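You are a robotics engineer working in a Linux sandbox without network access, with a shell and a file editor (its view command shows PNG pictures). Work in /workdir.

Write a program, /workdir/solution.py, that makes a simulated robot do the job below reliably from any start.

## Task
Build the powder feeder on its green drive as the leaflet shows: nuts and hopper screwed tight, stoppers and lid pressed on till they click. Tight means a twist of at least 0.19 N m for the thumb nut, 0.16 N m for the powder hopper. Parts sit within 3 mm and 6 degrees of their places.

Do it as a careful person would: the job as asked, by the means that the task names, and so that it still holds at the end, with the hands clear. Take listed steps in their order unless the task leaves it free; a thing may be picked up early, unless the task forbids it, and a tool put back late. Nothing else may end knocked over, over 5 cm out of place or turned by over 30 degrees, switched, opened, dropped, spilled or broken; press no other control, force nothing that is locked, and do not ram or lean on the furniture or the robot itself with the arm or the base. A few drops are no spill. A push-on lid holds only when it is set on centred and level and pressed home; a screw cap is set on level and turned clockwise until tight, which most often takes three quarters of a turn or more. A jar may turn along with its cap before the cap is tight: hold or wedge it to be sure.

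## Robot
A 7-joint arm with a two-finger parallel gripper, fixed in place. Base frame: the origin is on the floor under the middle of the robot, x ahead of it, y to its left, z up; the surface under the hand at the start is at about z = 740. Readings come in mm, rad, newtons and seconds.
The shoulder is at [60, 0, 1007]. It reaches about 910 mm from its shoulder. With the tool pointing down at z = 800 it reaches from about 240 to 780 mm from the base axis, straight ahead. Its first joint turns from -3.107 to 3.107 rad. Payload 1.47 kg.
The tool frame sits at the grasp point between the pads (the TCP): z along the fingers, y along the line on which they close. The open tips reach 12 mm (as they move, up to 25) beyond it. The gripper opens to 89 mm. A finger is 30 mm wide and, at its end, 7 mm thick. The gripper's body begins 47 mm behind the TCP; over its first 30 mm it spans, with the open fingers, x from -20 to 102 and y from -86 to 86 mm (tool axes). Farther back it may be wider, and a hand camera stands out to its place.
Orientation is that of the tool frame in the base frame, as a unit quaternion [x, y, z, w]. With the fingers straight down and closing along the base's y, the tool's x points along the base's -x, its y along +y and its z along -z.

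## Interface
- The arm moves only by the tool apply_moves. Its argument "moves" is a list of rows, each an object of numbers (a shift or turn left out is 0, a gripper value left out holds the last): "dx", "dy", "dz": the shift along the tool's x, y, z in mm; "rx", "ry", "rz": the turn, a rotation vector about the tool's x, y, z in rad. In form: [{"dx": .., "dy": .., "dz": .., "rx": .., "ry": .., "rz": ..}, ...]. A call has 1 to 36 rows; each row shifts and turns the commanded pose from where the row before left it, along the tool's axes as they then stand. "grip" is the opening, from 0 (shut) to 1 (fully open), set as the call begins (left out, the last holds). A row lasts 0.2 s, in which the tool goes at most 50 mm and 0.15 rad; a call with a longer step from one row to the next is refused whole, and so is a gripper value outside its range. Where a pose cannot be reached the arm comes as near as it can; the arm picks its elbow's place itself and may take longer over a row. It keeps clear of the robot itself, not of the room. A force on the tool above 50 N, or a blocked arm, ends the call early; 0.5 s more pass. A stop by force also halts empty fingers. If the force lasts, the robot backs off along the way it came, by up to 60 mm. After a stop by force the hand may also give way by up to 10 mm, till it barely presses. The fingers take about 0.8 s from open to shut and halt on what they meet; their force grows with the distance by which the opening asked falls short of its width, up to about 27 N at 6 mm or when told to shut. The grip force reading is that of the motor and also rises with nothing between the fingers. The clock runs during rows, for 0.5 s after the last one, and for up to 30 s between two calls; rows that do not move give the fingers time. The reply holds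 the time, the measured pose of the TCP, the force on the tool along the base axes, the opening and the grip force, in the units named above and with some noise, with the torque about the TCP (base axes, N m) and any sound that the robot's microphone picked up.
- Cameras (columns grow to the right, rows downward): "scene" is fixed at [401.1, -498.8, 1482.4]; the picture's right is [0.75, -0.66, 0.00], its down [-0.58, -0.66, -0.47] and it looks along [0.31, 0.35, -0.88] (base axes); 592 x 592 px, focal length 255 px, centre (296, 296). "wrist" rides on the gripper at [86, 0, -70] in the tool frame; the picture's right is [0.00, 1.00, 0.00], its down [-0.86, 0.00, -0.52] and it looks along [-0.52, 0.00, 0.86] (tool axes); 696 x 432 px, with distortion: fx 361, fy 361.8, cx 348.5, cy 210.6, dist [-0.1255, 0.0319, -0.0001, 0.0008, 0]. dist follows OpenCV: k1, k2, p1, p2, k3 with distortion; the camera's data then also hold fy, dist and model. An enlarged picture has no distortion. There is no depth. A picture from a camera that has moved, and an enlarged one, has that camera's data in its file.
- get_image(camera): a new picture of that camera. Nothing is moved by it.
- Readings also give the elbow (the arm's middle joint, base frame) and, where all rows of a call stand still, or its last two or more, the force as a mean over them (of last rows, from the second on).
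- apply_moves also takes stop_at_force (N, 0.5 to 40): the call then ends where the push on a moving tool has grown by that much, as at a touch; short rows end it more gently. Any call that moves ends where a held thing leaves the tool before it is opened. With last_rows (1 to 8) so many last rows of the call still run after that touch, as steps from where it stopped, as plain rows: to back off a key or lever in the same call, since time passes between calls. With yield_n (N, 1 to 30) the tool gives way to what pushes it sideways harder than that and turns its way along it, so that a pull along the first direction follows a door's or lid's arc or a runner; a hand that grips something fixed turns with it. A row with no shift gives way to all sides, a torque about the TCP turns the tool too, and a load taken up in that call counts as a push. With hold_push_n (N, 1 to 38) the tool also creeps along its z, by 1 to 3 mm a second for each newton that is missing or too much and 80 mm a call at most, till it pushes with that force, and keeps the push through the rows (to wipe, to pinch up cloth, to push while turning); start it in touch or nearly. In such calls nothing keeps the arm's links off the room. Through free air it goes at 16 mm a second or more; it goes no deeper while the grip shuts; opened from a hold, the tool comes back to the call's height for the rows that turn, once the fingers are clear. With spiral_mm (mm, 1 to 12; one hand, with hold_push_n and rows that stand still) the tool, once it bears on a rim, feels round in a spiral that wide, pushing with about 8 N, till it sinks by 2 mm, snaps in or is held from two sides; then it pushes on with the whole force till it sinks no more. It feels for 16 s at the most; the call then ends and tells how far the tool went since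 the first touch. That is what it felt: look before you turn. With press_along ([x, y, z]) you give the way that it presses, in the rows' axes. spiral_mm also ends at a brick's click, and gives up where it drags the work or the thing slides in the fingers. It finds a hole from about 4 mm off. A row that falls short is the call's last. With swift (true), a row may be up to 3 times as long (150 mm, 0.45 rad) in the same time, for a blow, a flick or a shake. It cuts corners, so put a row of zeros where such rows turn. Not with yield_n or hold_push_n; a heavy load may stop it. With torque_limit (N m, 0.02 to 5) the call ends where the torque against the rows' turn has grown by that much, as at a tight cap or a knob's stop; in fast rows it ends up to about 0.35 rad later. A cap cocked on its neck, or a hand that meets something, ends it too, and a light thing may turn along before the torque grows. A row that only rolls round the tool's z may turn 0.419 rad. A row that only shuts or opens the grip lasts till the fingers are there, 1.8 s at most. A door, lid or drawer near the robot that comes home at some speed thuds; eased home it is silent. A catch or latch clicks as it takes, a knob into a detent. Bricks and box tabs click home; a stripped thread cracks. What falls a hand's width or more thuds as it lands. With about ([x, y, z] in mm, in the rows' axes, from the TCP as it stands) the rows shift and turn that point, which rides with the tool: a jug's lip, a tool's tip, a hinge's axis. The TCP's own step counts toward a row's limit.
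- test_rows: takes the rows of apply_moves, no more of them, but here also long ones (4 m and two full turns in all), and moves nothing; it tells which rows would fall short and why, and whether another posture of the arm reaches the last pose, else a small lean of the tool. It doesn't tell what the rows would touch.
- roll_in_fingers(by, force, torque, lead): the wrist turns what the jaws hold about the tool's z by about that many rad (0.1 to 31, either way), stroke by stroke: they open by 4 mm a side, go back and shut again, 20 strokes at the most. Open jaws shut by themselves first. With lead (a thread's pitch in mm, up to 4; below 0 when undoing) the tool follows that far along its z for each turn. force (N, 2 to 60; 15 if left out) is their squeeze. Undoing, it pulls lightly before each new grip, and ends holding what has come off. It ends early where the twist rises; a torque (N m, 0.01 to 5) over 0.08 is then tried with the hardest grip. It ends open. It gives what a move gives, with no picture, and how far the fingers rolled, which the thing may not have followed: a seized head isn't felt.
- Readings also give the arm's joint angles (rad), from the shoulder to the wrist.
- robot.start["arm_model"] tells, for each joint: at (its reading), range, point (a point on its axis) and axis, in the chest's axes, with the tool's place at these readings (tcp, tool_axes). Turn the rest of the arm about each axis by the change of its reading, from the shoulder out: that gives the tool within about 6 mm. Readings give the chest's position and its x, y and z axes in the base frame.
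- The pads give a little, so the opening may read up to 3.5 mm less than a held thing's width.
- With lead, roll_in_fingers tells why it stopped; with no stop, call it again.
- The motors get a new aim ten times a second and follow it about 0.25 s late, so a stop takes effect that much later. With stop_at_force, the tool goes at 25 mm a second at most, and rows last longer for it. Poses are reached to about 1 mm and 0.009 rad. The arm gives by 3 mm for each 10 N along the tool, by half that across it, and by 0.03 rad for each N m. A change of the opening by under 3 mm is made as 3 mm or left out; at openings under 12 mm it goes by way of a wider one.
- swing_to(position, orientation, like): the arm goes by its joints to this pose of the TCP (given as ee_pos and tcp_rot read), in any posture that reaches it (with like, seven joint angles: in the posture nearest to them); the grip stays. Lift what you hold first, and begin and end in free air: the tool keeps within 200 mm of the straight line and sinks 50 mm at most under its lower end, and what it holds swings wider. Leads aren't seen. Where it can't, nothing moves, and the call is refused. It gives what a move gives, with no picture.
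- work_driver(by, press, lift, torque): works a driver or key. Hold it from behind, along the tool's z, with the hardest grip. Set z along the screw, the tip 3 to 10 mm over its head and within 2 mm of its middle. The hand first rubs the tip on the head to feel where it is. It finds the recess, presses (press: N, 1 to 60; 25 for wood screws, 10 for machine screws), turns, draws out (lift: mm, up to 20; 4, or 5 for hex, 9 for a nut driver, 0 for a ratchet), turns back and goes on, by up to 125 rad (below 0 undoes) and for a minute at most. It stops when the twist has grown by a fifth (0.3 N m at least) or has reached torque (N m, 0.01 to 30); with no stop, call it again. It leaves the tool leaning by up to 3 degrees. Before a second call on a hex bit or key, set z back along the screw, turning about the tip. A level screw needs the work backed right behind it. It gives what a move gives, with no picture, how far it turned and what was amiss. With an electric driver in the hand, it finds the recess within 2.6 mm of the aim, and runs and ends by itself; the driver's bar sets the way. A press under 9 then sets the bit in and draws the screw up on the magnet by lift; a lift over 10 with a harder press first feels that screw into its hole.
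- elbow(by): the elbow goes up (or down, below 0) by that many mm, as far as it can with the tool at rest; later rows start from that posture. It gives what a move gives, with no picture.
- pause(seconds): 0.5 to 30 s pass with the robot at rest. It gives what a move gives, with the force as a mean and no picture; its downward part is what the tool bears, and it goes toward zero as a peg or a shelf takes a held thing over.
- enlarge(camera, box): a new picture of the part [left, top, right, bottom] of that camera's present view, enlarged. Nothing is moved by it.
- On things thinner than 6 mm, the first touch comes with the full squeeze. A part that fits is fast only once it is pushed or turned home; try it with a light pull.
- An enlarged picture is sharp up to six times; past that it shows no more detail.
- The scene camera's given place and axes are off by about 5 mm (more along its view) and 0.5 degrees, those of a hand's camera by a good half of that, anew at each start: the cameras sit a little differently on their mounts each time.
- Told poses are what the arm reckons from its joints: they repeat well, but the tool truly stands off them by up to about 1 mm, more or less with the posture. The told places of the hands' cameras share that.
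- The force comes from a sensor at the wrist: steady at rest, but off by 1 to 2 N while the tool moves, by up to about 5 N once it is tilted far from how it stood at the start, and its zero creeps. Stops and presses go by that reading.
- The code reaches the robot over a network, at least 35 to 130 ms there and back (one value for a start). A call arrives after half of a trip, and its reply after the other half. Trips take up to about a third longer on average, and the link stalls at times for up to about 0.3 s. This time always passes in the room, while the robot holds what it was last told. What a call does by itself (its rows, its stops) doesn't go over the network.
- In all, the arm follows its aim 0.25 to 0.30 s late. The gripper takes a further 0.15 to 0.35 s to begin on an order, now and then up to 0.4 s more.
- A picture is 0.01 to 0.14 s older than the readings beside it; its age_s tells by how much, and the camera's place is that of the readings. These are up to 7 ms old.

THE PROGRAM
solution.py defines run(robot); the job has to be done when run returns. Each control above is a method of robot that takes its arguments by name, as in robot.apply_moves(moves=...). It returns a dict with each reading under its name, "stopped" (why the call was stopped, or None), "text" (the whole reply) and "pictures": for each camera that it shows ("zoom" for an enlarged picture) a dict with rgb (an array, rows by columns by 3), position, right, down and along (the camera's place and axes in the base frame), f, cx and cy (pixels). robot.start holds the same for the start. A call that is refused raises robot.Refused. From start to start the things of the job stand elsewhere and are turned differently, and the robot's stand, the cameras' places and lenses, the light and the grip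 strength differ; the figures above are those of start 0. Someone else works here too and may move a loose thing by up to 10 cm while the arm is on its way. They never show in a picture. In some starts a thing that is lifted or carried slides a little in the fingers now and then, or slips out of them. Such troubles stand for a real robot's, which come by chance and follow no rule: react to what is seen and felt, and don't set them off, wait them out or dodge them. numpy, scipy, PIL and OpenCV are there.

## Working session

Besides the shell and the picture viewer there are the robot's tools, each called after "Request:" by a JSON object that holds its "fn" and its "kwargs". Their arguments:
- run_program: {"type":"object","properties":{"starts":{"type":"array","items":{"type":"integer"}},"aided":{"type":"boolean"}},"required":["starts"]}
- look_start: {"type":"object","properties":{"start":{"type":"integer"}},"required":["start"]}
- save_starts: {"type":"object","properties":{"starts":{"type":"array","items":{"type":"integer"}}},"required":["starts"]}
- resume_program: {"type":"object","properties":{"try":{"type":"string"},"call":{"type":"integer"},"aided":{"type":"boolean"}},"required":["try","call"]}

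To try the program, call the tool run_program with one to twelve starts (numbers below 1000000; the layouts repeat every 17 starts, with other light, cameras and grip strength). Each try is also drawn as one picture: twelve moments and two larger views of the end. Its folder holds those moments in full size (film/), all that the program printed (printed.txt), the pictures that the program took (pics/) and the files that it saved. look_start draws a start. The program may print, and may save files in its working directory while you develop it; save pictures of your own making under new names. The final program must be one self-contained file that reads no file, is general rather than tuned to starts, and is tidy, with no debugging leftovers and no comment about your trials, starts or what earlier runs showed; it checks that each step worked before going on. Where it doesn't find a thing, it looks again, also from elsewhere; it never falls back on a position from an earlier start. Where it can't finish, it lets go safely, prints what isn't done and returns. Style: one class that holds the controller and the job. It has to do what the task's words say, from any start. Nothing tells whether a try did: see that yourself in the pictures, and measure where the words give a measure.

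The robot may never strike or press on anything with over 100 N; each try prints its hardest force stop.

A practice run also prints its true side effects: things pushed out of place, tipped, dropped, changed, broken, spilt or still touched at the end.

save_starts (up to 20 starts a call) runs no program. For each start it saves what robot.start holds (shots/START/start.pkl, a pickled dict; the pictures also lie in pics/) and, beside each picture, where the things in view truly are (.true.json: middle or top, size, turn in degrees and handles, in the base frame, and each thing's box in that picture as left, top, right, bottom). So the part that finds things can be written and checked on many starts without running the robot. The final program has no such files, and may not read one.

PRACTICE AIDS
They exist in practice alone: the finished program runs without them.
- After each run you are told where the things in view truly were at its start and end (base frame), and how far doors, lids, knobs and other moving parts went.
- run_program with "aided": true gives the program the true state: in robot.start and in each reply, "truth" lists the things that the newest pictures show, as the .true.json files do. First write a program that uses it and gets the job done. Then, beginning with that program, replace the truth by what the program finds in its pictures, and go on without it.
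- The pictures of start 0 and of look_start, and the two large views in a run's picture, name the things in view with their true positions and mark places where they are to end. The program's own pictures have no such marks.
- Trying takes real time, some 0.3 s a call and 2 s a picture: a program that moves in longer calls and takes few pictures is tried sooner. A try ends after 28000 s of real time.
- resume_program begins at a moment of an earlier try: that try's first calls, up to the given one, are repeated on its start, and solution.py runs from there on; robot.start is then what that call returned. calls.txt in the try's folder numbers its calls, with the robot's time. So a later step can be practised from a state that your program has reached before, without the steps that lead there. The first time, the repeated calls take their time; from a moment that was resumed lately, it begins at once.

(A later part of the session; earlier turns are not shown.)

```bash
cd /workdir; sed -n 1380,1845p dev/main.py
```

```text
    def leads_on(self, thing, stop, goal):
        """Tells whether a part could be brought to a goal after it has been laid down at a stop."""
        pose, thing.pose = thing.pose, stop.pose
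        grasp = self.best_grasp(thing, goal)
        thing.pose = pose
        return grasp is not None

    def plan_move(self, thing, goals):
        """The grasp that brings a part to the first of the goals, or else to the best stop on the way, or None."""
        grasp = self.best_grasp(thing, goals[0])
        if grasp:
            return grasp
        stops = [stop for stop in goals
                 if stop.aside and (abs(tilt_of(stop.pose) - 90) > 10 or self.leads_on(thing, stop, goals[0]))]
        for askew, stop, hold in product((False, True), stops, thing.kind.holds):
            grasp = hold.askew == askew and self.best_grasp(thing, stop, hold=hold)
            if grasp:
                return grasp
        return None

    def can_skim(self, stops, points):
        """Tells whether the shut fingertips get through some poses on one level without meeting the points."""
        points = points[points[:, 2] > lowest_tip(stops[0], 0) - 0.5]
        return all(self.strain(stop) < np.inf and self.clearance(stop, 0, points) > 1 for stop in stops)

    def plan_pull(self, thing, *ignored):
        """The way on which the shut fingertips draw a flat part in by its edge, if it stands too far off."""
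        kind, points = thing.kind, self.obstacles(*ignored)
        face = apply(thing.pose, (0, 0, kind.face[0] + 3))
        frame = shift(*face) @ turn(z=self.bearing(face))

        def touching(x, roll):
            corner = shift(7 if roll else FINGER_HALF_WIDTH, 0, -tip_reach(0)) @ turn(z=roll)
            return min((frame @ shift(x) @ downward(0, lean) @ corner for lean in range(30, 54)), key=self.strain)

        if thing.upset and kind.face[0] < kind.radius and tilt_of(thing.pose) < 5 and self.strain(touching(0, 0)):
            for inset, roll in product((8, 5, 3), (0, -90, 90)):
                way = [touching(inset - kind.radius - far, roll) for far in range(0, 51, 10)]
                if self.can_skim(way, points):
                    return Record(way=way, cost=0)
        return None

    def plan_sweep(self, thing):
        """Where the shut fingertips start, and how they shift, to push a part toward more room; or None."""
        shell, others = apply(thing.pose, thing.kind.shell), self.obstacles(thing)
        bottom, top = shell[:, 2].min(), shell[:, 2].max()
        others = others[others[:, 2] > bottom + 3]
        walls, ways = KDTree(others[:, :2]), []
        for way in range(0, 360, 15):
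            room = [walls.query((shell + turn(z=way)[:3, 0] * far)[:, :2])[0].min() for far in range(0, 81, 10)]
            ways += [(index - min(room[index], 40) / 2, way, 10 * index) for index in (2, 4, 6, 8)
                     if min(room[1:index + 1]) > min(room[0], 4) - 1]
        for _, way, far in sorted(ways):
            frame = shift(*middle_of(thing.kind, thing.pose)[:2], bottom + 1) @ turn(z=way)
            back, sweep = apply(inverse(frame), shell)[:, 0].min(), frame[:3, 0] * (far + 5)

            def sweeping(pose):
                stops = [shift(*(share * sweep)) @ pose for share in np.linspace(0, 1, 9)]
                meets = min(self.clearance(stop, 0, shell) for stop in stops[:5]) < -3
                return 0 if meets and self.can_skim(stops, others) else np.inf

            options = [(abs(lean) / 2 + abs(aside) + behind,
                        frame @ shift(back - behind, aside) @ downward(heading, lean) @ shift(z=-tip_reach(0)))
                       for behind, aside, heading, lean
                       in product((12, 20), (-10, 0, 10), range(0, 360, 90), range(-30, 31, 15))
                       if abs(wrap(way + heading - self.bearing(frame[:3, 3]))) < 135]
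            push = self.cheapest(options, 0, self.obstacles(), 30, max(top - bottom - 5, 0), 2, sequel=sweeping)
            if push:
                return push.pose, sweep
        return None

    def dislodge(self, thing):
        """Draws a part that the fingers do not get round nearer, or pushes it toward more room."""
        thing.failed = []
        if pull := self.plan_pull(thing):
            self.note('pull', pull.way[0][:3, 3], heading_of(pull.way[0][:3, 0]), [180 - tilt_of(p) for p in pull.way])
            self.travel(self.hover(thing, pull.way[0]), 0)
            self.settle(shift(z=3) @ pull.way[0])
            if self.feel_down(10, 3):
                sunk = shift(z=(self.goal - pull.way[0])[2, 3])
                self.follow([sunk @ pose for pose in pull.way[1:]], step=4, swivel=1.5, hold_push_n=5,
                            press_along=(-self.goal[2, :3]).tolist())
        elif plan := self.plan_sweep(thing):
            start, sweep = plan
            self.note('sweep', start[:3, 3], heading_of(start[:3, 0]), 180 - tilt_of(start), sweep)
            self.travel(self.hover(thing, start), 0)
            self.feel_down(self.goal[2, 3] - start[2, 3], 5, step=2)
            self.follow([shift(*sweep) @ self.goal], step=4, stop_at_force=10)
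            self.follow([shift(*(-3 * unit(sweep))) @ self.goal])

    def make_room(self, thing, goal):
        """Sets aside a part on the bench, if there is one that keeps the hand from a thing. Tells whether it did."""
        grasp = self.best_grasp(thing, goal) or self.plan_pull(thing)
        if grasp and grasp.cost < 80:
            return False
        for other in self.things:
            if (other is not thing and not other.fitted and other.pose is not None and other.kind.stands
                    and other.pose[2, 3] < BENCH + 10 and np.linalg.norm((other.pose - thing.pose)[:3, 3]) < 250):
                freed = self.best_grasp(thing, goal, other) or self.plan_pull(thing, other)
                if freed and (grasp is None or freed.cost < grasp.cost - 50):
                    goals = self.resting_places(other)
                    self.examine(other, goals[0])
                    self.set_down(self.pick(other, goals))
                    return True
        return False

    def rise(self, kind):
        """How far a part is lifted straight up to come free of its holder."""
        return 55.0 if kind is STIRRER else 32.0

    def hover(self, thing, pose):
        """The tool pose over the given one at which the fingertips are well above a part."""
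        top = apply(thing.pose, thing.kind.shell)[:, 2].max()
        return shift(z=top + 18 - lowest_tip(pose, thing.kind.holds[0].width)) @ pose

    def examine(self, thing, goal):
        """Takes a close look at a part that is to go to a goal, and raises LookupError if it is not there."""
        inspected = thing.upset and self.inspect(thing)
        measured = tilt_of(thing.pose) < 0.1 and self.measure(thing, goal)
        if not (measured or inspected) or thing.upset and not self.is_free(thing, thing.pose):
            thing.misses.append(middle_of(thing.kind, thing.pose))
            thing.upset = True
            raise LookupError(f'the {thing.kind.name} is not where it was seen')

    def pick(self, thing, goals):
        """Lifts a part with a grasp that suits one of the goals. Gives that goal."""
        kind, standing = thing.kind, tilt_of(thing.pose) < 0.1
        grasp = None if thing.upset and len(thing.failed) > 1 else self.plan_move(thing, goals)
        if grasp is None:
            if thing.upset:
                self.dislodge(thing)
            thing.upset = True
            raise LookupError(f'the fingers could not get round the {kind.name}')
        width, top = grasp.hold.width, (0, 0, kind.height)
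        self.note('grasp', grasp.pose[:3, 3], heading_of(grasp.pose[:3, 0]), 180 - tilt_of(grasp.pose), grasp.lift, width, grasp.cost, tilt_of(grasp.goal.pose), grasp.goal.aside)
        thing.failed.append(grasp.pose)
        self.travel(self.hover(thing, grasp.pose), self.opening(thing, grasp.hold))
        self.settle(shift(z=-13) @ self.hover(thing, grasp.pose), 0.7)
        if self.feel_down(self.goal[2, 3] - grasp.pose[2, 3] + min(grasp.lift, 2.5), 5, step=2):
            if self.tool()[2, 3] > grasp.pose[2, 3] + 3:
                raise LookupError(f'the fingers met something on their way round the {kind.name}')
            self.follow([shift(z=0.5 + tip_reach(width) - tip_reach(self.gap())) @ self.goal], rest=1)
        expected = inverse(self.tool()) @ thing.pose
        self.set_gap(0)
        if not grasp.hold.least < self.gap() < width + 3:
            raise LookupError(f'the fingers missed the {kind.name}')
        expected[1, 3] = (inverse(grasp.pose) @ thing.pose)[1, 3]
        self.seen = self.seen_in_hand(kind, expected, 1.5 if standing else 4)
        if self.seen is None:
            if not thing.upset:
                raise LookupError(f'the {kind.name} does not sit in the fingers as it should')
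            # Where it fell, other things may hide it from the camera; it is looked at again before it is let go.
            self.seen = expected
        if standing or self.slide(kind, expected, self.seen) < 1.5:
            self.grip = shift(y=apply(self.seen - expected, top)[1]) @ expected
        else:
            self.grip = self.seen
        self.held, self.hold, self.clicks = thing, grasp.hold, 0
        thing.misses, thing.failed = [], []
        self.follow([shift(z=self.rise(kind)) @ self.goal], step=8, rest=2)
        return grasp.goal

    def plan_place(self, goal):
        place = self.best_place(self.held.kind, self.hold, self.grip, goal, self.obstacles())
        if place is None:
            raise LookupError(f'the hand cannot bring the {self.held.kind.name} to its place with this grip')
        return place.pose

    def lower(self, place, force, slack=1.0):
        """Feels its way down to a tool pose, on past chamfers. Gives how far above it the tool stays."""
        left = self.tool()[2, 3] - place[2, 3]
        for _ in range(5):
            before = left
            touched = self.feel_down(left + 2.5, force)
            left = self.tool()[2, 3] - place[2, 3]
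            if not touched or left < slack or before - left < 0.7:
                break
        return left

    def hover_over(self, goal, height):
        """The tool's pose at a goal, and its pose with the held part that high over the goal's entry."""
        place = self.plan_place(goal)
        return place, shift(z=goal.entry + height - (place @ self.grip - goal.pose)[2, 3]) @ place

    def put(self, goal):
        """Lowers the held part onto its seat."""
        self.travel(self.hover_over(goal, 14)[1])
        for spiral in (2.5, 2.5, 4, 4):
            self.has_slid()
            place, above = self.hover_over(goal, 3)
            self.note('place', place[:3, 3], heading_of(place[:3, 0]), angle_between(place[:3, 2], -UP), (place @ self.grip - goal.pose)[2, 3])
            self.settle(above)
            left = self.lower(place, 5)
            if left > 3 and not self.has_slid():
                self.note('blocked', left, (self.tool() @ self.grip - goal.pose)[:3, 3])
                self.follow([], rest=10, hold_push_n=6, spiral_mm=spiral, press_along=(-self.goal[2, :3]).tolist())
                self.goal = self.tool()
                left = self.lower(place, 5)
            self.note('short by', left, (self.tool() @ self.grip - goal.pose)[:3, 3])
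            if left <= 3 or (self.tool() @ self.grip - goal.pose)[2, 3] < 2:
                return
            self.follow([shift(z=(above - self.tool())[2, 3] + 6) @ self.goal], step=4, rest=3)
        raise LookupError(f'the {self.held.kind.name} does not go into its place')

    def release(self):
        """Opens the fingers a little and draws them up off the part."""
        thing, self.held = self.held, None
        thing.pose = self.tool() @ self.grip
        self.set_gap(self.hold.width + 7)
        self.follow([self.hover(thing, self.goal)], step=10, rest=3)

    def set_down(self, goal):
        """Sets the held part down, by feel, at a goal that is not its seat."""
        thing = self.held
        self.travel(self.hover_over(goal, 14)[1])
        self.has_slid()
        place, above = self.hover_over(goal, 0)
        self.settle(above)
        self.lower(place, 5)
        self.release()
        thing.pose, thing.upset = goal.pose, thing.upset or tilt_of(goal.pose) > 1

    def put_away(self):
        """Sets the held part down on the bench, or where it came from, or else on what is beneath it."""
        thing = self.held
        for goal in self.resting_places(thing) + [Record(pose=thing.pose, entry=self.rise(thing.kind) - 10)]:
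            with suppress(LookupError):
                if self.held:
                    self.set_down(goal)
        if self.held:
            self.feel_down(self.goal[2, 3] - BENCH, 5, step=3)
            self.release()
            thing.upset = True

    def free_hand(self):
        """Sets down whatever is held, draws the hand up and undoes any awkward posture of the arm."""
        self.goal = self.tool()
        if self.held:
            self.put_away()
        self.set_gap(min(self.gap() + 8, FULL_GAP))
        self.follow([self.eased(shift(z=50) @ self.goal)], step=15)
        self.raise_elbow()
        roll, _, twist, bend = self.state['joint angles'][2:6]
        if abs(roll) > 1.2 or abs(twist) > 2.2 or bend < 0:
            raised = self.eased(shift(z=LOOKOUT - self.goal[2, 3]) @ self.goal)
            self.follow([raised, shift(*(HOME - raised)[:3, 3]) @ raised], step=25)
            self.swing_home()

    def shows_near(self, thing, goal):
        """Looks whether a part that has just left the fingers near its seat has stayed there."""
        if thing.pose is None or thing.misses or thing.failed or np.linalg.norm((thing.pose - goal.pose)[:2, 3]) > 15:
            return False
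        thing.pose = goal.pose
        return self.inspect(thing)

    def fit(self, kind, seat, entry, rest=0.0):
        """Fetches a part and sets it on its seat, which it first meets at the entry's height.

        It comes to rest that high over the seat. Gives the thing.
        """
        thing = next(thing for thing in self.things if thing.kind is kind and not thing.fitted)
        goal, in_doubt = Record(pose=seat @ shift(z=rest), entry=entry, aside=False), False
        for attempt in range(20):
            try:
                if in_doubt:
                    self.free_hand()
                    if not self.shows_near(thing, goal):
                        self.locate(self.look_round((0, -6, 4)[attempt % 3]))
                    elif is_seated(kind, thing.pose, goal.pose):
                        break
                    in_doubt = False
                if thing.pose is None:
                    thing.upset = True
                    raise LookupError(f'the {kind.name} was not found')
                self.examine(thing, goal)
                if self.make_room(thing, goal):
                    continue
                reached = self.pick(thing, [goal] + self.resting_places(thing))
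                if reached.aside:
                    self.set_down(reached)
                    continue
                self.put(goal)
                self.release()
                thing.upset = True
                height = self.height_over(kind, seat, rest)
                if abs(height - rest) > 3.2:
                    raise LookupError(f'the {kind.name} does not seem to sit right')
                thing.pose = seat @ shift(z=height)
                break
            except LookupError as mishap:
                print(f'Looking again: {mishap}.')
                self.note('MISHAP', mishap)
                in_doubt = True
        else:
            raise RuntimeError(f'the {kind.name} could not be fitted')
        thing.pose, thing.fitted = seat @ shift(z=(thing.pose - seat)[2, 3] if rest else 0), True
        return thing

    # ------------------------------------------------------------ pressing and screwing

    def press_home(self, thing, seat):
        """Presses a part down with the shut fingertips until it clicks."""
        kind = thing.kind
        top = apply(seat, (0, 0, kind.height))
        poses = [(abs(heading) / 10, shift(*top) @ downward(self.bearing(top) + heading) @ shift(z=-tip_reach(0)))
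                 for heading in range(-90, 91, 15)]
        press = self.cheapest(poses, 0, self.obstacles(thing), 30)
        if press is None:
            raise RuntimeError(f'the fingers cannot get at the {kind.name}')
        # The arm gives outward under load, so a push that is to go straight down aims a little inward.
        push = 0.15 * unit((self.shoulder - top) * (1, 1, 0)) - UP
        for _ in range(3):
            self.travel(shift(z=20) @ press.pose, 0)
            self.settle(shift(z=7) @ press.pose, 0.8)
            earlier = self.clicks
            self.feel_down(10, 4)
            for depth in (10, 4, 4, 4, 4, 4):
                if depth > 4 or self.clicks == earlier and self.state['wrist_force'][2] < 33:
                    self.follow([shift(*(depth * push)) @ self.goal], step=1.5, rest=1)
            self.follow([shift(z=30) @ press.pose], step=10, rest=3)
            with suppress(LookupError):
                if self.height_over(kind, seat, 0) < (2 if self.clicks else 0.3):
                    thing.pose = seat
                    return
        raise RuntimeError(f'the {kind.name} did not click home')

    def straddle(self, thing):
        """Sets the open fingers upright round a part on its thread."""
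        hold = thing.kind.holds[0]
        pose = (shift(*apply(thing.pose, (0, 0, hold.low - 3))) @ downward(self.bearing(thing.pose[:3, 3]))
                @ shift(z=-tip_reach(hold.width)))
        if np.linalg.norm((pose - self.tool())[:3, 3]) > 8:
            above = hold.top - hold.low + 15
            self.travel(shift(z=above) @ pose, hold.width + 14)
            self.feel_down(above, 8, step=4)
        else:
            self.goal = self.tool()
            self.follow(self.crossing(self.goal, pose), step=5)
        self.settle(pose, 0.6)

    def unwind(self):
        """Rolls the open hand back to the middle of its range, and raises the elbow again."""
        self.goal = self.tool()
        wound = np.degrees(self.state['joint angles'][6])
        self.follow([self.goal @ turn(z=-wound * share) for share in (0.5, 1)], swivel=16)
        self.raise_elbow()

    def let_be(self, thing):
        """Draws the open fingers up off a part on its thread."""
        self.follow([shift(z=thing.kind.height - thing.kind.holds[0].low + 20) @ self.goal], step=10)

    def left_to_go(self, thing, seat):
        """Straddles a part on its thread and measures how far it stands above its seat."""
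        self.straddle(thing)
        try:
            height = self.height_over(thing.kind, seat, (thing.pose - seat)[2, 3])
        except LookupError:
            self.let_be(thing)
            if not self.inspect(thing) or np.linalg.norm((thing.pose - seat)[:2, 3]) > 3:
                raise
            height = (thing.pose - seat)[2, 3]
            thing.pose = seat @ shift(z=height)
            self.straddle(thing)
        thing.pose = seat @ shift(z=height)
        return height

    def run_down(self, thing, seat, lead, short=0.0):
        """Rolls a part down its thread till it is snug, or about that much short of its seat."""
        kind, snug = thing.kind, False
        for _ in range(9):
            height = self.left_to_go(thing, seat)
            if height < 1.2 and (snug or short):
                self.let_be(thing)
                return
            if snug:
                raise RuntimeError(f'the {kind.name} jams on its thread')
            angle = float(min(2 * np.pi * max(height - short, 0) / lead + (0 if short else 5), 30))
            self.command('roll_in_fingers', by=angle, force=15, torque=0.1 if short else 0.25, lead=lead)
            snug = 'rose to the torque' in self.state['text'] or height < 0.3
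            thing.pose = seat @ shift(z=max(height - self.state['fingers rolled'] * lead / (2 * np.pi), 0))
            self.unwind()
        raise RuntimeError(f'the {kind.name} does not go down its thread')

    def tighten(self, thing, needed, stride):
        """Twists a snug part on slowly, by strides in degrees, till it stands more than the needed twist.

        A quick roll meets more drag than the part holds at rest, so the twist is read between strides.
        """
        for _ in range(4):
            self.straddle(thing)
            zero, twists = self.state['moment'][2], np.zeros(0)
            self.set_gap(0)
            while len(twists) < 36 and (twists > FIRM_TWIST).sum() < 2:
                self.follow([self.goal @ turn(z=stride)], swivel=0.4)
                twists = np.append(twists, self.state['moment'][2] - zero)
            self.note('twists', thing.kind.name, twists)
            self.set_gap(thing.kind.holds[0].width + 14)
            self.unwind()
            if (twists[-12:] > 1.2 * needed).sum() >= 2:
                self.let_be(thing)
                return
        raise RuntimeError(f'the {thing.kind.name} does not get tight')

    # ------------------------------------------------------------ the job

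    def build_chamber(self):
        drive = self.drive.pose
        self.fit(THRUST_WASHER, drive @ shift(z=PLATTER_TOP), entry=20)
        self.fit(DISC, drive @ shift(z=PLATTER_TOP + THRUST_WASHER.height), entry=16)
        self.fit(RING, drive, entry=14)
        self.fit(COVER, drive @ shift(NECK_X, 0, RING.height), entry=28)

    def bolt_cover(self):
        """One nut tightened alone would lever the cover up, so both are run down first and tightened by turns."""
        seats = [self.drive.pose @ shift(0, y, RING.height + COVER_THICKNESS) for y in (STUD_Y, -STUD_Y)]
        for seat in seats:
            self.fit(BRASS_WASHER, seat, entry=20)
        seats, nuts = [seat @ shift(z=BRASS_WASHER.height) for seat in seats], []
        for seat, short in zip(seats, (0.8, 0.0)):
            nuts.append(self.fit(NUT, seat, entry=10, rest=6.4))
            self.run_down(nuts[-1], seat, lead=1.0, short=short)
        self.run_down(nuts[0], seats[0], lead=1.0)
        for nut in nuts + nuts[:1]:
            self.tighten(nut, NUT_TWIST, stride=4.0)
        cover = self.things[1]
        planned = cover.pose
        if not self.measure(cover) or np.linalg.norm((cover.pose - planned)[:3, 3]) > 2.5:
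            cover.pose = planned
        cover.pose[2, 3] = planned[2, 3]

    def plug_cover(self):
        cover = self.things[1].pose
        for colour, hole in SHOE_HOLES.items():
            self.fit(SHOES[colour], cover @ shift(*hole, COVER_THICKNESS - 19), entry=19)
        for colour, hole in STOPPER_HOLES.items():
            seat = cover @ shift(*hole, 0.5)
            self.press_home(self.fit(STOPPERS[colour], seat, entry=8, rest=1.8), seat)

    def mount_hopper(self):
        seat = self.things[1].pose @ shift(z=COVER_THICKNESS + 2)
        hopper = self.fit(HOPPER, seat, entry=12, rest=3.3)
        self.run_down(hopper, seat, lead=2.0)
        self.tighten(hopper, HOPPER_TWIST, stride=0.6)
        self.fit(STIRRER, seat @ shift(z=14), entry=84)
        self.press_home(self.fit(LID, seat @ shift(z=88), entry=29, rest=1.3), seat @ shift(z=88))

    def run(self):
        stages = [('finding the kit', self.survey),
                  ('thrust washer, disc, ring and cover', self.build_chamber),
                  ('brass washers and thumb nuts', self.bolt_cover),
                  ('shoes and stoppers', self.plug_cover),
                  ('hopper, stirrer and lid', self.mount_hopper)]
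        try:
            while stages:
                stages[0][1]()
                self.note('STAGE', stages.pop(0)[0])
            print('The feeder is built.')
        except (RuntimeError, LookupError, ValueError, self.robot.Refused) as reason:
            print(f'Stopped: {reason}. Not done: ' + '; '.join(name for name, _ in stages) + '.')
        with suppress(LookupError, self.robot.Refused):
            self.free_hand()
            self.travel(HOME, FULL_GAP)


def run(robot):
    FeederBuilder(robot).run()
```

```bash
cd /workdir; ls runs/048_start1 | head -40; ls runs/048_start1 | wc -l; cat dev/off.py; cat dev/wrap.py; grep -n "inspect\|pull\|MISHAP\|first\|second" runs/048_start1/log.txt | tail -40
```

```text
calls.txt
film
film.png
log.txt
pics
printed.txt
solution.py
state_finding.pkl
state_locate127.pkl
state_locate149.pkl
state_locate17.pkl
state_locate183.pkl
state_locate231.pkl
state_locate276.pkl
state_locate324.pkl
state_locate33.pkl
state_locate350.pkl
state_locate376.pkl
state_locate399.pkl
state_locate422.pkl
state_locate447.pkl
state_locate470.pkl
state_locate493.pkl
state_locate521.pkl
state_locate544.pkl
state_locate564.pkl
state_locate588.pkl
state_mishap131.pkl
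state_mishap164.pkl
state_mishap213.pkl
state_mishap258.pkl
state_mishap304.pkl
state_mishap332.pkl
state_mishap358.pkl
state_mishap380.pkl
state_mishap403.pkl
state_mishap426.pkl
state_mishap451.pkl
state_mishap474.pkl
state_mishap501.pkl
305
"""offline helpers"""
import sys, pickle, glob
sys.path.insert(0,'/workdir/dev')
from main import *
import main
np.set_printoptions(precision=2, suppress=True, linewidth=200)
KINDS = {k.name: k for k in [DRIVE, THRUST_WASHER, BRASS_WASHER, DISC, RING, COVER, NUT, HOPPER, STIRRER, LID, *SHOES.values(), *STOPPERS.values()]}
def V(run, n, mount=None):
    f = n if isinstance(n, str) else glob.glob(f'/workdir/runs/{run:03d}_start*/v{n:04d}.pkl')[0] if isinstance(run,int) else f'/workdir/runs/{run}/v{n:04d}.pkl'
    v = Record(**pickle.load(open(f,'rb')))
    if v.rgb.ndim < 3: v.rgb = cv2.imdecode(v.rgb, 1)
    if mount is not None: v.pose = v.told @ nudge(mount)
    return v
def draw(v, items=(), gain=1.0, s=1):
    im = np.clip(v.rgb.astype(float)*gain,0,255).astype(np.uint8)
    if s != 1: im = cv2.resize(im, None, fx=s, fy=s, interpolation=cv2.INTER_CUBIC)
    for i,(k,p) in enumerate(items):
        _, px, _ = shown_edges(v,k,p)
        for u in px: cv2.circle(im, tuple(np.round(((u+.5)*s-.5)*16).astype(int)), 12, [(255,0,0),(0,255,0),(0,255,255)][i%3], -1, cv2.LINE_AA, 4)
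    return im
def sheet(ims, cols=2, name='a', size=(696,434)):
    ims = [cv2.resize(i, size, interpolation=cv2.INTER_AREA) if size else i for i in ims]
    while len(ims)%cols: ims.append(ims[0]*0)
    cv2.imwrite(f'/workdir/pics/{name}.png', np.vstack([np.hstack(ims[i:i+cols]) for i in range(0,len(ims),cols)])[...,::-1])
def crop(v,items,gain=1,s=2):
    k,p=items[0]
    im=draw(v,items,gain,s=s); px=project(v,apply(p,k.shell))*s; c=(px.min(0)+px.max(0))/2; h=max(np.ptp(px,axis=0))/2+15
    return cv2.getRectSubPix(im,(int(2*h),int(2*h)),tuple(c))


# ======================= development hooks =======================
import pickle, os, sys, time
np.set_printoptions(precision=2, suppress=True, linewidth=200)
def log(*a):
    with open('log.txt', 'a') as f: print(*[round(float(x), 2) if isinstance(x, (float, np.floating)) else (np.array(x) if isinstance(x, list) and x and isinstance(x[0], float) else x) for x in a], file=f)
KINDS = {k.name: k for k in [DRIVE, THRUST_WASHER, BRASS_WASHER, DISC, RING, COVER, NUT, HOPPER, STIRRER, LID, *SHOES.values(), *STOPPERS.values()]}
class Spy:
    def __init__(s, robot):
        s.r = robot; s.start = robot.start; s.Refused = robot.Refused; s.n = 0; s.truth = robot.start.get('truth')
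    def __getattr__(s, name):
        def call(**kw):
            s.n += 1
            t0 = time.time(); r = getattr(s.r, name)(**kw)
            if time.time() - t0 > 8: log('  (real s', time.time() - t0, ')')
            if r.get('truth'): s.truth = r['truth']
            if name == 'roll_in_fingers' and 'fingers rolled' not in r: log('KEYS', list(r)); r['fingers rolled'] = float(r['text'].split('fingers rolled:')[1].split()[0])
            if 'ee_pos' in r:
                extra = [l for l in r['text'].split('\n') if l.split(':')[0] not in ('time','ee_pos','tcp_rot','wrist_force','moment','finger_gap','finger_force','joint angles','elbow','chest position','chest axes') and not l.startswith('joints allow')]
                extra = ' | '.join(extra).replace("the force on the tool changed by as much as was asked; the commanded pose now lies on the row's line, as far along as the tool got", 'TOUCH')
                args = {k: (len(v) if k == 'moves' else np.round(v, 2).tolist()) for k, v in kw.items()}
                log(f'  #{s.n}', name if name != 'apply_moves' else '', args, 't', r['time'], r['ee_pos'], 'F', r['wrist_force'], 'Mz', r['moment'][2], 'gap', r['finger_gap'], 'q3/7', r['joint angles'][2], r['joint angles'][6], extra)
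            return r
        return call
class Dev(FeederBuilder):
    def note(self, *w):
        log(*w)
        if w[0] == 'twists' and self.robot.truth: truths(self, 'thumb', 'powder')
        if w[0] == 'STAGE': self.save(w[1].split()[0].strip(','))
        if w[0] == 'MISHAP': self.save(f'mishap{self.robot.n}')
        if w[0] in ('in hand', 'height', 'second', 'inspect') and self.robot.truth:
            T = self.robot.truth; T = T['things'] if isinstance(T, dict) else T
            for t in T:
                if NAMES.get(t['name'], t['name']) == w[1]:
                    log('     true', t['centre'], t['foot_top_z'], 'tilt', t['tilt'], 'yaw', t['yaw'], *(['in tool', apply(inverse(self.tool()), t['centre'])] if self.held else []))
    drops = {}; dropping = None
    def examine(self, thing, goal):
        self.save(f'pick{self.robot.n}'); log('PICK', thing.kind.name); return super().examine(thing, goal)
    def pick(self, thing, goals):
        self.save(f'plan{self.robot.n}'); return super().pick(thing, goals)
    def timed(name):
        def f(self, *a, **k):
            t0 = time.process_time(); r = getattr(FeederBuilder, name)(self, *a, **k)
            if time.process_time() - t0 > 6: log('  (cpu', name, time.process_time() - t0, ')')
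            return r
        return f
    best_grasp = timed('best_grasp'); plan_move = timed('plan_move'); route = timed('route'); viewpoint = timed('viewpoint'); likeliest = timed('likeliest')
    def locate(self, views):
        log('LOCATE', self.lastview, 'upset', [t.kind.name for t in self.things if t.upset and not t.fitted])
        self.save(f'locate{self.robot.n}'); return super().locate(views)
    def put(self, goal):
        name = self.held.kind.name
        if self.drops.get(name):
            self.dropping = self.drops[name].pop(0)
        return super().put(goal)
    def follow(self, poses, **k):
        if self.dropping is None: return super().follow(poses, **k)
        share, self.dropping = self.dropping, None
        cut = max(1, min(int(share * len(poses)), len(poses) - 1)); thing = self.held
        k['rest'] = 0; super().follow(poses[:cut], **k)
        self.held = None; log('FORCED DROP', thing.kind.name, share, self.tool()[:3, 3])
        super().follow(poses[cut:cut + 2], step=25, grip=min((self.gap() + 14) / FULL_GAP, 1), rest=2)
        super().follow([shift(z=40) @ self.goal], rest=5); super().follow([], grip=0.0, rest=4); self.goal = shift(z=-40) @ self.goal
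        thing.pose, thing.upset = self.goal @ self.grip, True
        truths(self, thing.kind.name.split()[-1]) if self.robot.truth else None
        raise LookupError(f'the {thing.kind.name} slipped out of the fingers')
    def keep(self, v):
        self.lastview = f'v{self.robot.n:04d}'
        d = dict(vars(v)); d['slopes'] = {}; d['rgb'] = cv2.imencode('.png', v.rgb)[1]
        d['held'] = self.held and self.held.kind.name; d['grip'] = getattr(self, 'grip', None); d['truth'] = self.robot.truth
        d['things'] = [(t.kind.name, t.pose) for t in self.things]; d['hint'] = getattr(self, 'hint', None)
        pickle.dump(d, open(self.lastview + '.pkl', 'wb')); log('  pic', self.lastview)
        return v
    def view_part(self, kind, pose, margin):
        self.hint = (kind.name, pose); v = super().view_part(kind, pose, margin); self.hint = None
        return v
    def close_view(self, *a, **k): return self.keep(super().close_view(*a, **k))
    def wide_view(self): return self.keep(super().wide_view())
    def save(self, tag):
        d = {k: v for k, v in vars(self).items() if k not in ('robot', 'state')}
        kinds = [t.kind for t in self.things]
        for t in self.things: t.kind = t.kind.name
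        pickle.dump((d, self.robot.n), open(f'state_{tag}.pkl', 'wb'))
        for t, k in zip(self.things, kinds): t.kind = k
        log(f'STATE {tag} after call {self.robot.n}')
    def load(self, path, robot):
        d, n = pickle.load(open(path, 'rb'))
        vars(self).update(d); self.robot = robot; robot.n = n
        for t in self.things: t.kind = KINDS[t.kind]
        self.state = robot.start if 'ee_pos' in robot.start else robot.pause(seconds=0.5)
def resumed(path, robot):
    b = Dev.__new__(Dev); b.load(path, Spy(robot)); return b
NAMES = {'spreader shoe': 'white shoe', 'suction shoe': 'black shoe', 'gas stopper': 'blue stopper', 'outlet stopper': 'red stopper'}
def get(b, k, i=0): return [t for t in b.things if t.kind is k][i]

def truths(b, *names):
    b.wide_view(); T = b.robot.truth; T = T['things'] if isinstance(T, dict) else T
    for t in T or ():
        if any(n in t['name'] for n in names): log('TRUE', t['name'], t['centre'], 'tilt', t['tilt'], 'yaw', t['yaw'])
125:second metering disc [ 793.62 -358.95  740.18] [ 793.68 -359.    740.28] 0.0 0.71 0.1
159:first stirrer [784.45 120.62 741.47] 0.89
163:second stirrer [783.82 120.41 742.59] [784.41 120.56 743.36] 29.87 0.71 0.32
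193:first hopper lid [888.97 183.42 738.62] 0.87
196:second hopper lid [888.81 183.48 738.8 ] [888.89 183.45 738.94] 0.0 0.82 0.11
245:first hopper lid [927.82 192.27 738.76] 0.77
248:second hopper lid [927.65 192.43 738.67] [927.72 192.34 738.85] 0.0 0.78 0.17
251:MISHAP the fingers could not get round the hopper lid
295:inspect hopper lid [927.91 192.53 756.21] 0.17 -50.25 0.69
299:first hopper lid [927.66 192.56 738.75] 0.75
302:second hopper lid [927.78 192.45 738.5 ] [927.74 192.51 738.55] 0.0 0.74 0.1
305:pull [895.16 185.29 777.6 ] 102.5 [44. 39. 35. 32. 30. 30.]
311:MISHAP the fingers could not get round the hopper lid
356:inspect hopper lid [887.64 187.35 735.66] 178.62 171.33 0.77
391:inspect hopper lid [ 426.51 -172.03  776.23] 165.85 67.85 0.09
393:MISHAP the hopper lid is not where it was seen
438:inspect hopper lid [ 422.56 -222.09  760.38] 132.16 89.37 0.7
469:inspect hopper lid [ 385.21 -322.21  758.03] 165.88 -101.18 0.33
471:MISHAP the hopper lid is not where it was seen
515:inspect hopper lid [ 387.08 -316.15  756.89] 177.27 4.01 0.71
547:inspect hopper lid [ 385.64 -326.79  762.14] 91.76 -140.22 0.17
549:MISHAP the hopper lid is not where it was seen
595:inspect hopper lid [ 394.69 -319.37  776.84] 2.64 -163.79 0.4
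599:first hopper lid [ 393.81 -318.29  750.69] 0.32
600:MISHAP the hopper lid is not where it was seen
644:inspect hopper lid [973.99  39.41 866.05] 102.12 -63.84 0.19
648:first hopper lid [981.8  63.7 855.9] 0.0
649:MISHAP the hopper lid is not where it was seen
691:MISHAP there is no room to look from
734:MISHAP there is no room to look from
777:MISHAP there is no room to look from
822:MISHAP there is no room to look from
865:MISHAP there is no room to look from
910:inspect hopper lid [946.06  30.72 901.45] 84.72 -87.3 0.12
914:first hopper lid [953.36  48.2  894.36] 0.03
915:MISHAP the hopper lid is not where it was seen
959:MISHAP there is no room to look from
1000:MISHAP there is no room to look from
1042:MISHAP there is no room to look from
1086:MISHAP there is no room to look from
```

```bash
cd /workdir; cat dev/plan.py; cat dev/insp.py; cat dev/ed.py; cat dev/final.py; cat dev/exp_pull.py
```

```text
from off import *
import time
class Off(FeederBuilder):
        d, n = pickle.load(open(path, 'rb')); vars(s).update(d)
        for t in s.things:
            t.kind = KINDS[t.kind]
            for k,v in dict(failed=[],misses=[],upset=False).items(): vars(t).setdefault(k,v)
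            if np.ndim(getattr(t,'last',0))<2: t.last=shift(*getattr(t,'last',(0,0,0)))
        for k in ('tray','cup','pegs','bare'): vars(s).setdefault(k,np.zeros((1,3)))
        if not hasattr(s,'crook'): s.upper_arm,s.forearm,s.crook,s.hold=297.7,351.2,np.radians(12.75),None
        s.state={'finger_gap':88.8}
    def note(s,*w): print(*w)
def G(pose,entry): return Record(pose=pose,entry=entry,aside=False)
def goals(b):
    D=b.drive.pose; C=D@shift(NECK_X,0,RING.height); H=C@shift(z=10)
    g=[(THRUST_WASHER,D@shift(z=4),20,0),(DISC,D@shift(z=8),16,0),(RING,D,14,0),(COVER,C,28,0)]
    g+=[(BRASS_WASHER,D@shift(0,y,34),20,0) for y in (61,-61)]+[(NUT,D@shift(0,y,38),10,6.4) for y in (61,-61)]
    g+=[(SHOES[c],C@shift(*h,-11),19,0) for c,h in SHOE_HOLES.items()]+[(STOPPERS[c],C@shift(*h,.5),8,1.8) for c,h in STOPPER_HOLES.items()]
    g+=[(HOPPER,H,12,3.3),(STIRRER,H@shift(z=14),84,0),(LID,H@shift(z=88),29,1.3)]
    return g
def upto(b,kind,i=0):
    for k,seat,entry,rest in goals(b):
        t=next(t for t in b.things if t.kind is k and not t.fitted)
        if k is kind:
            if i==0: return t,G(seat@shift(z=rest),entry)
            i-=1
        t.pose=seat; t.fitted=True
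def say(p): return '%s h%.0f l%.0f'%(p[:3,3].round(),heading_of(p[:3,1])+90,180-tilt_of(p))
if __name__=='__main__':
  for r in sys.argv[1:]:
    b=Off(f'/workdir/runs/{r}/state_finding.pkl'); print(r,len(b.bare),len(b.tray),len(b.pegs),len(b.cup),len(b.room)); at=HOME
    for k,seat,entry,rest in goals(b):
        t=next(t for t in b.things if t.kind is k and not t.fitted); goal=G(seat@shift(z=rest),entry)
        t0=time.time(); g=b.best_grasp(t,goal)
        if g is None: print(k.name,'NONE',t.pose[:3,3])
        else:
            span=np.abs(k.shell[:,:2]).max(); gap,lean,below=(b.opening(t,k.holds[0]),5,-20) if span<20 else (FULL_GAP,20,-10)
            t1=time.time(); v=b.viewpoint(apply(t.pose,(0,0,k.height)),150+span,gap,lean=lean,below=below)
            t2=time.time(); w0=b.route(at,v,gap); b.state['finger_gap']=gap; hv=b.hover(t,g.pose); c=b.clearance(hv,gap,b.obstacles(t)); w1=b.route(v,hv,gap)
            b.held,b.hold,b.grip=t,g.hold,inverse(g.pose)@t.pose; b.state['finger_gap']=g.hold.width
            p,ab=b.hover_over(goal,14); s=shift(z=b.rise(k))@g.pose; w2=b.route(s,ab,g.hold.width); b.held=None; at=shift(z=35)@p
            print(f'{k.name[:12]:12s}','c%.0f'%g.cost,say(g.pose),'| view',say(v),'hc%.0f'%c,'| to',say(p),'| z',*['%.0f>%.0f>%.0f'%(a[2,3],max(q[2,3] for q in w),e[2,3]) for a,w,e in ((v,w1,hv),(s,w2,ab))],'%.1f %.1f %.1fs'%(t1-t0,t2-t1,time.time()-t2))
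        t.pose=seat; t.fitted=True
from rank import *
def inspections(run):
    L=open(f'/workdir/runs/{run}/log.txt').read().split('\n'); pics=[]
    for l in L:
        if l.startswith('  pic'): pics.append(int(l.split()[1][1:]))
        m=re.match(r'inspect (.*?) \[(.*?)\] (\S+) (\S+) (\S+)',l)
        if m: yield m.group(1),pics[-3:],np.array(m.group(2).split(),float),float(m.group(3)),float(m.group(5))
def truth_near(views,name,mid):
    T=[t for v in views for t in things_of(v) if NAMES.get(t['name'],t['name'])==name]
    return min(T,key=lambda t:np.linalg.norm(mid-t['centre'])) if T else None
if __name__=='__main__':
  for run in sys.argv[1:]:
    last=None
    for name,ns,mid,tilt,share in inspections(run):
        t=truth_near([V(run,n) for n in ns],name,mid)
        key=(name,t and tuple(t['centre']),tuple((mid/8).round()))
        if key==last: continue
        last=key
        d=np.linalg.norm(mid-t['centre']) if t else 999
        print(run[-3:],ns[0],f'{name:20s}',mid.round(),'tilt %3.0f'%tilt,'share',share,'| d %.0f'%d,t and t['tilt'],'' if (d<5 or name=='chamber cover' and d<18) and (abs(tilt-t['tilt'])<6 or abs(180-tilt-t['tilt'])<6) else 'WRONG')
class Ed:
    def __init__(s, path='/workdir/dev/main.py'): s.path=path; s.s=open(path).read()
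    def rep(s,a,b,n=1):
        assert s.s.count(a)==n, (s.s.count(a), a)
        s.s=s.s.replace(a,b)
    def between(s,a,b,new):
        assert s.s.count(a)==1, (s.s.count(a), a)
        i=s.s.index(a); j=s.s.index(b,i); s.s=s.s[:i]+new+s.s[j:]
    def save(s): compile(s.s,s.path,'exec'); open(s.path,'w').write(s.s)
"""Builds the final solution.py from dev/main.py: takes out the note hooks."""
import ast
src = open('/workdir/dev/main.py').read()
src = src.replace("self.note('STAGE', stages.pop(0)[0])", "stages.pop(0)")
src = src.replace("        change = inverse(view.tool) @ pose @ inverse(expected)\n", "")
src = src.replace("    def note(self, *words):\n        pass\n\n", "")
drop = set()
for node in ast.walk(ast.parse(src)):
    if isinstance(node, ast.Expr) and isinstance(node.value, ast.Call) and getattr(node.value.func, 'attr', '') == 'note':
        drop |= set(range(node.lineno, node.end_lineno + 1))
out = ''.join(l for i, l in enumerate(src.splitlines(True), 1) if i not in drop)
compile(out, 'solution.py', 'exec')
assert 'note' not in out
open('/workdir/solution.py', 'w').write(out)
print(len(out.splitlines()), 'lines; longest', max(map(len, out.splitlines())))
def shove(b, thing, R):
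    kind = thing.kind
    for _ in range(3):
        if not b.measure(thing): b.locate(b.look_round()); continue
        face = apply(thing.pose, (0, 0, kind.face[0] + 3)); frame = shift(*face) @ turn(z=b.bearing(face))
        d = R - np.hypot(*(face - b.shoulder)[:2])
        if d < 3: return
        roll = 90 * (kind is LID)
        def touching(x):
            corner = shift(7 if roll else FINGER_HALF_WIDTH, 0, -tip_reach(0)) @ turn(z=roll)
            return min((frame @ shift(x) @ downward(0, lean) @ corner for lean in range(30, 54)), key=b.strain)
        way = [touching(5 - kind.radius + far) for far in np.linspace(0, d, 6)]
        if not b.can_skim(way, b.obstacles(thing)):
            log('CANNOT SHOVE'); h = get(b, HOPPER)
            if kind is LID: return
            goals = b.resting_places(h); b.examine(h, goals[0]); b.set_down(b.pick(h, goals)); continue
        b.travel(b.hover(thing, way[0]), 0); b.settle(shift(z=3) @ way[0]); b.feel_down(10, 3)
        sunk = shift(z=(b.goal - way[0])[2, 3])
        b.follow([sunk @ p for p in way[1:]], step=4, swivel=1.5, hold_push_n=5, press_along=(-b.goal[2, :3]).tolist())
        b.free_hand(); truths(b, kind.name.split()[-1]); b.locate(b.look_round()); return
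def run(robot):
    b = Dev(Spy(robot))
    try:
        b.survey(); b.save('finding')
        disc, lid = get(b, DISC), get(b, LID); D = b.drive.pose
        b.fit(THRUST_WASHER, D @ shift(z=PLATTER_TOP), entry=20)
        if lid.pose[0, 3] > 880:
            b.fit(DISC, D @ shift(z=PLATTER_TOP + THRUST_WASHER.height), entry=16)
            s = get(b, STIRRER); goals = b.resting_places(s); b.examine(s, goals[0]); b.set_down(b.pick(s, goals)); s.upset = False; s.fitted = True
            shove(b, lid, 890)
            b.fit(LID, shift(500, 100, BENCH), entry=10)
        else:
            shove(b, disc, {836: 912, 828: 905}.get(min((836, 828, 814), key=lambda x: abs(x - disc.pose[0, 3])), 890))
            b.fit(DISC, D @ shift(z=PLATTER_TOP + THRUST_WASHER.height), entry=16)
            b.fit(RING, D, entry=14)
            b.fit(COVER, D @ shift(NECK_X, 0, RING.height), entry=28)
    except Exception:
        import traceback; log(traceback.format_exc()); print(traceback.format_exc()[-600:])
    b.robot.get_image(camera='scene'); b.wide_view()
```

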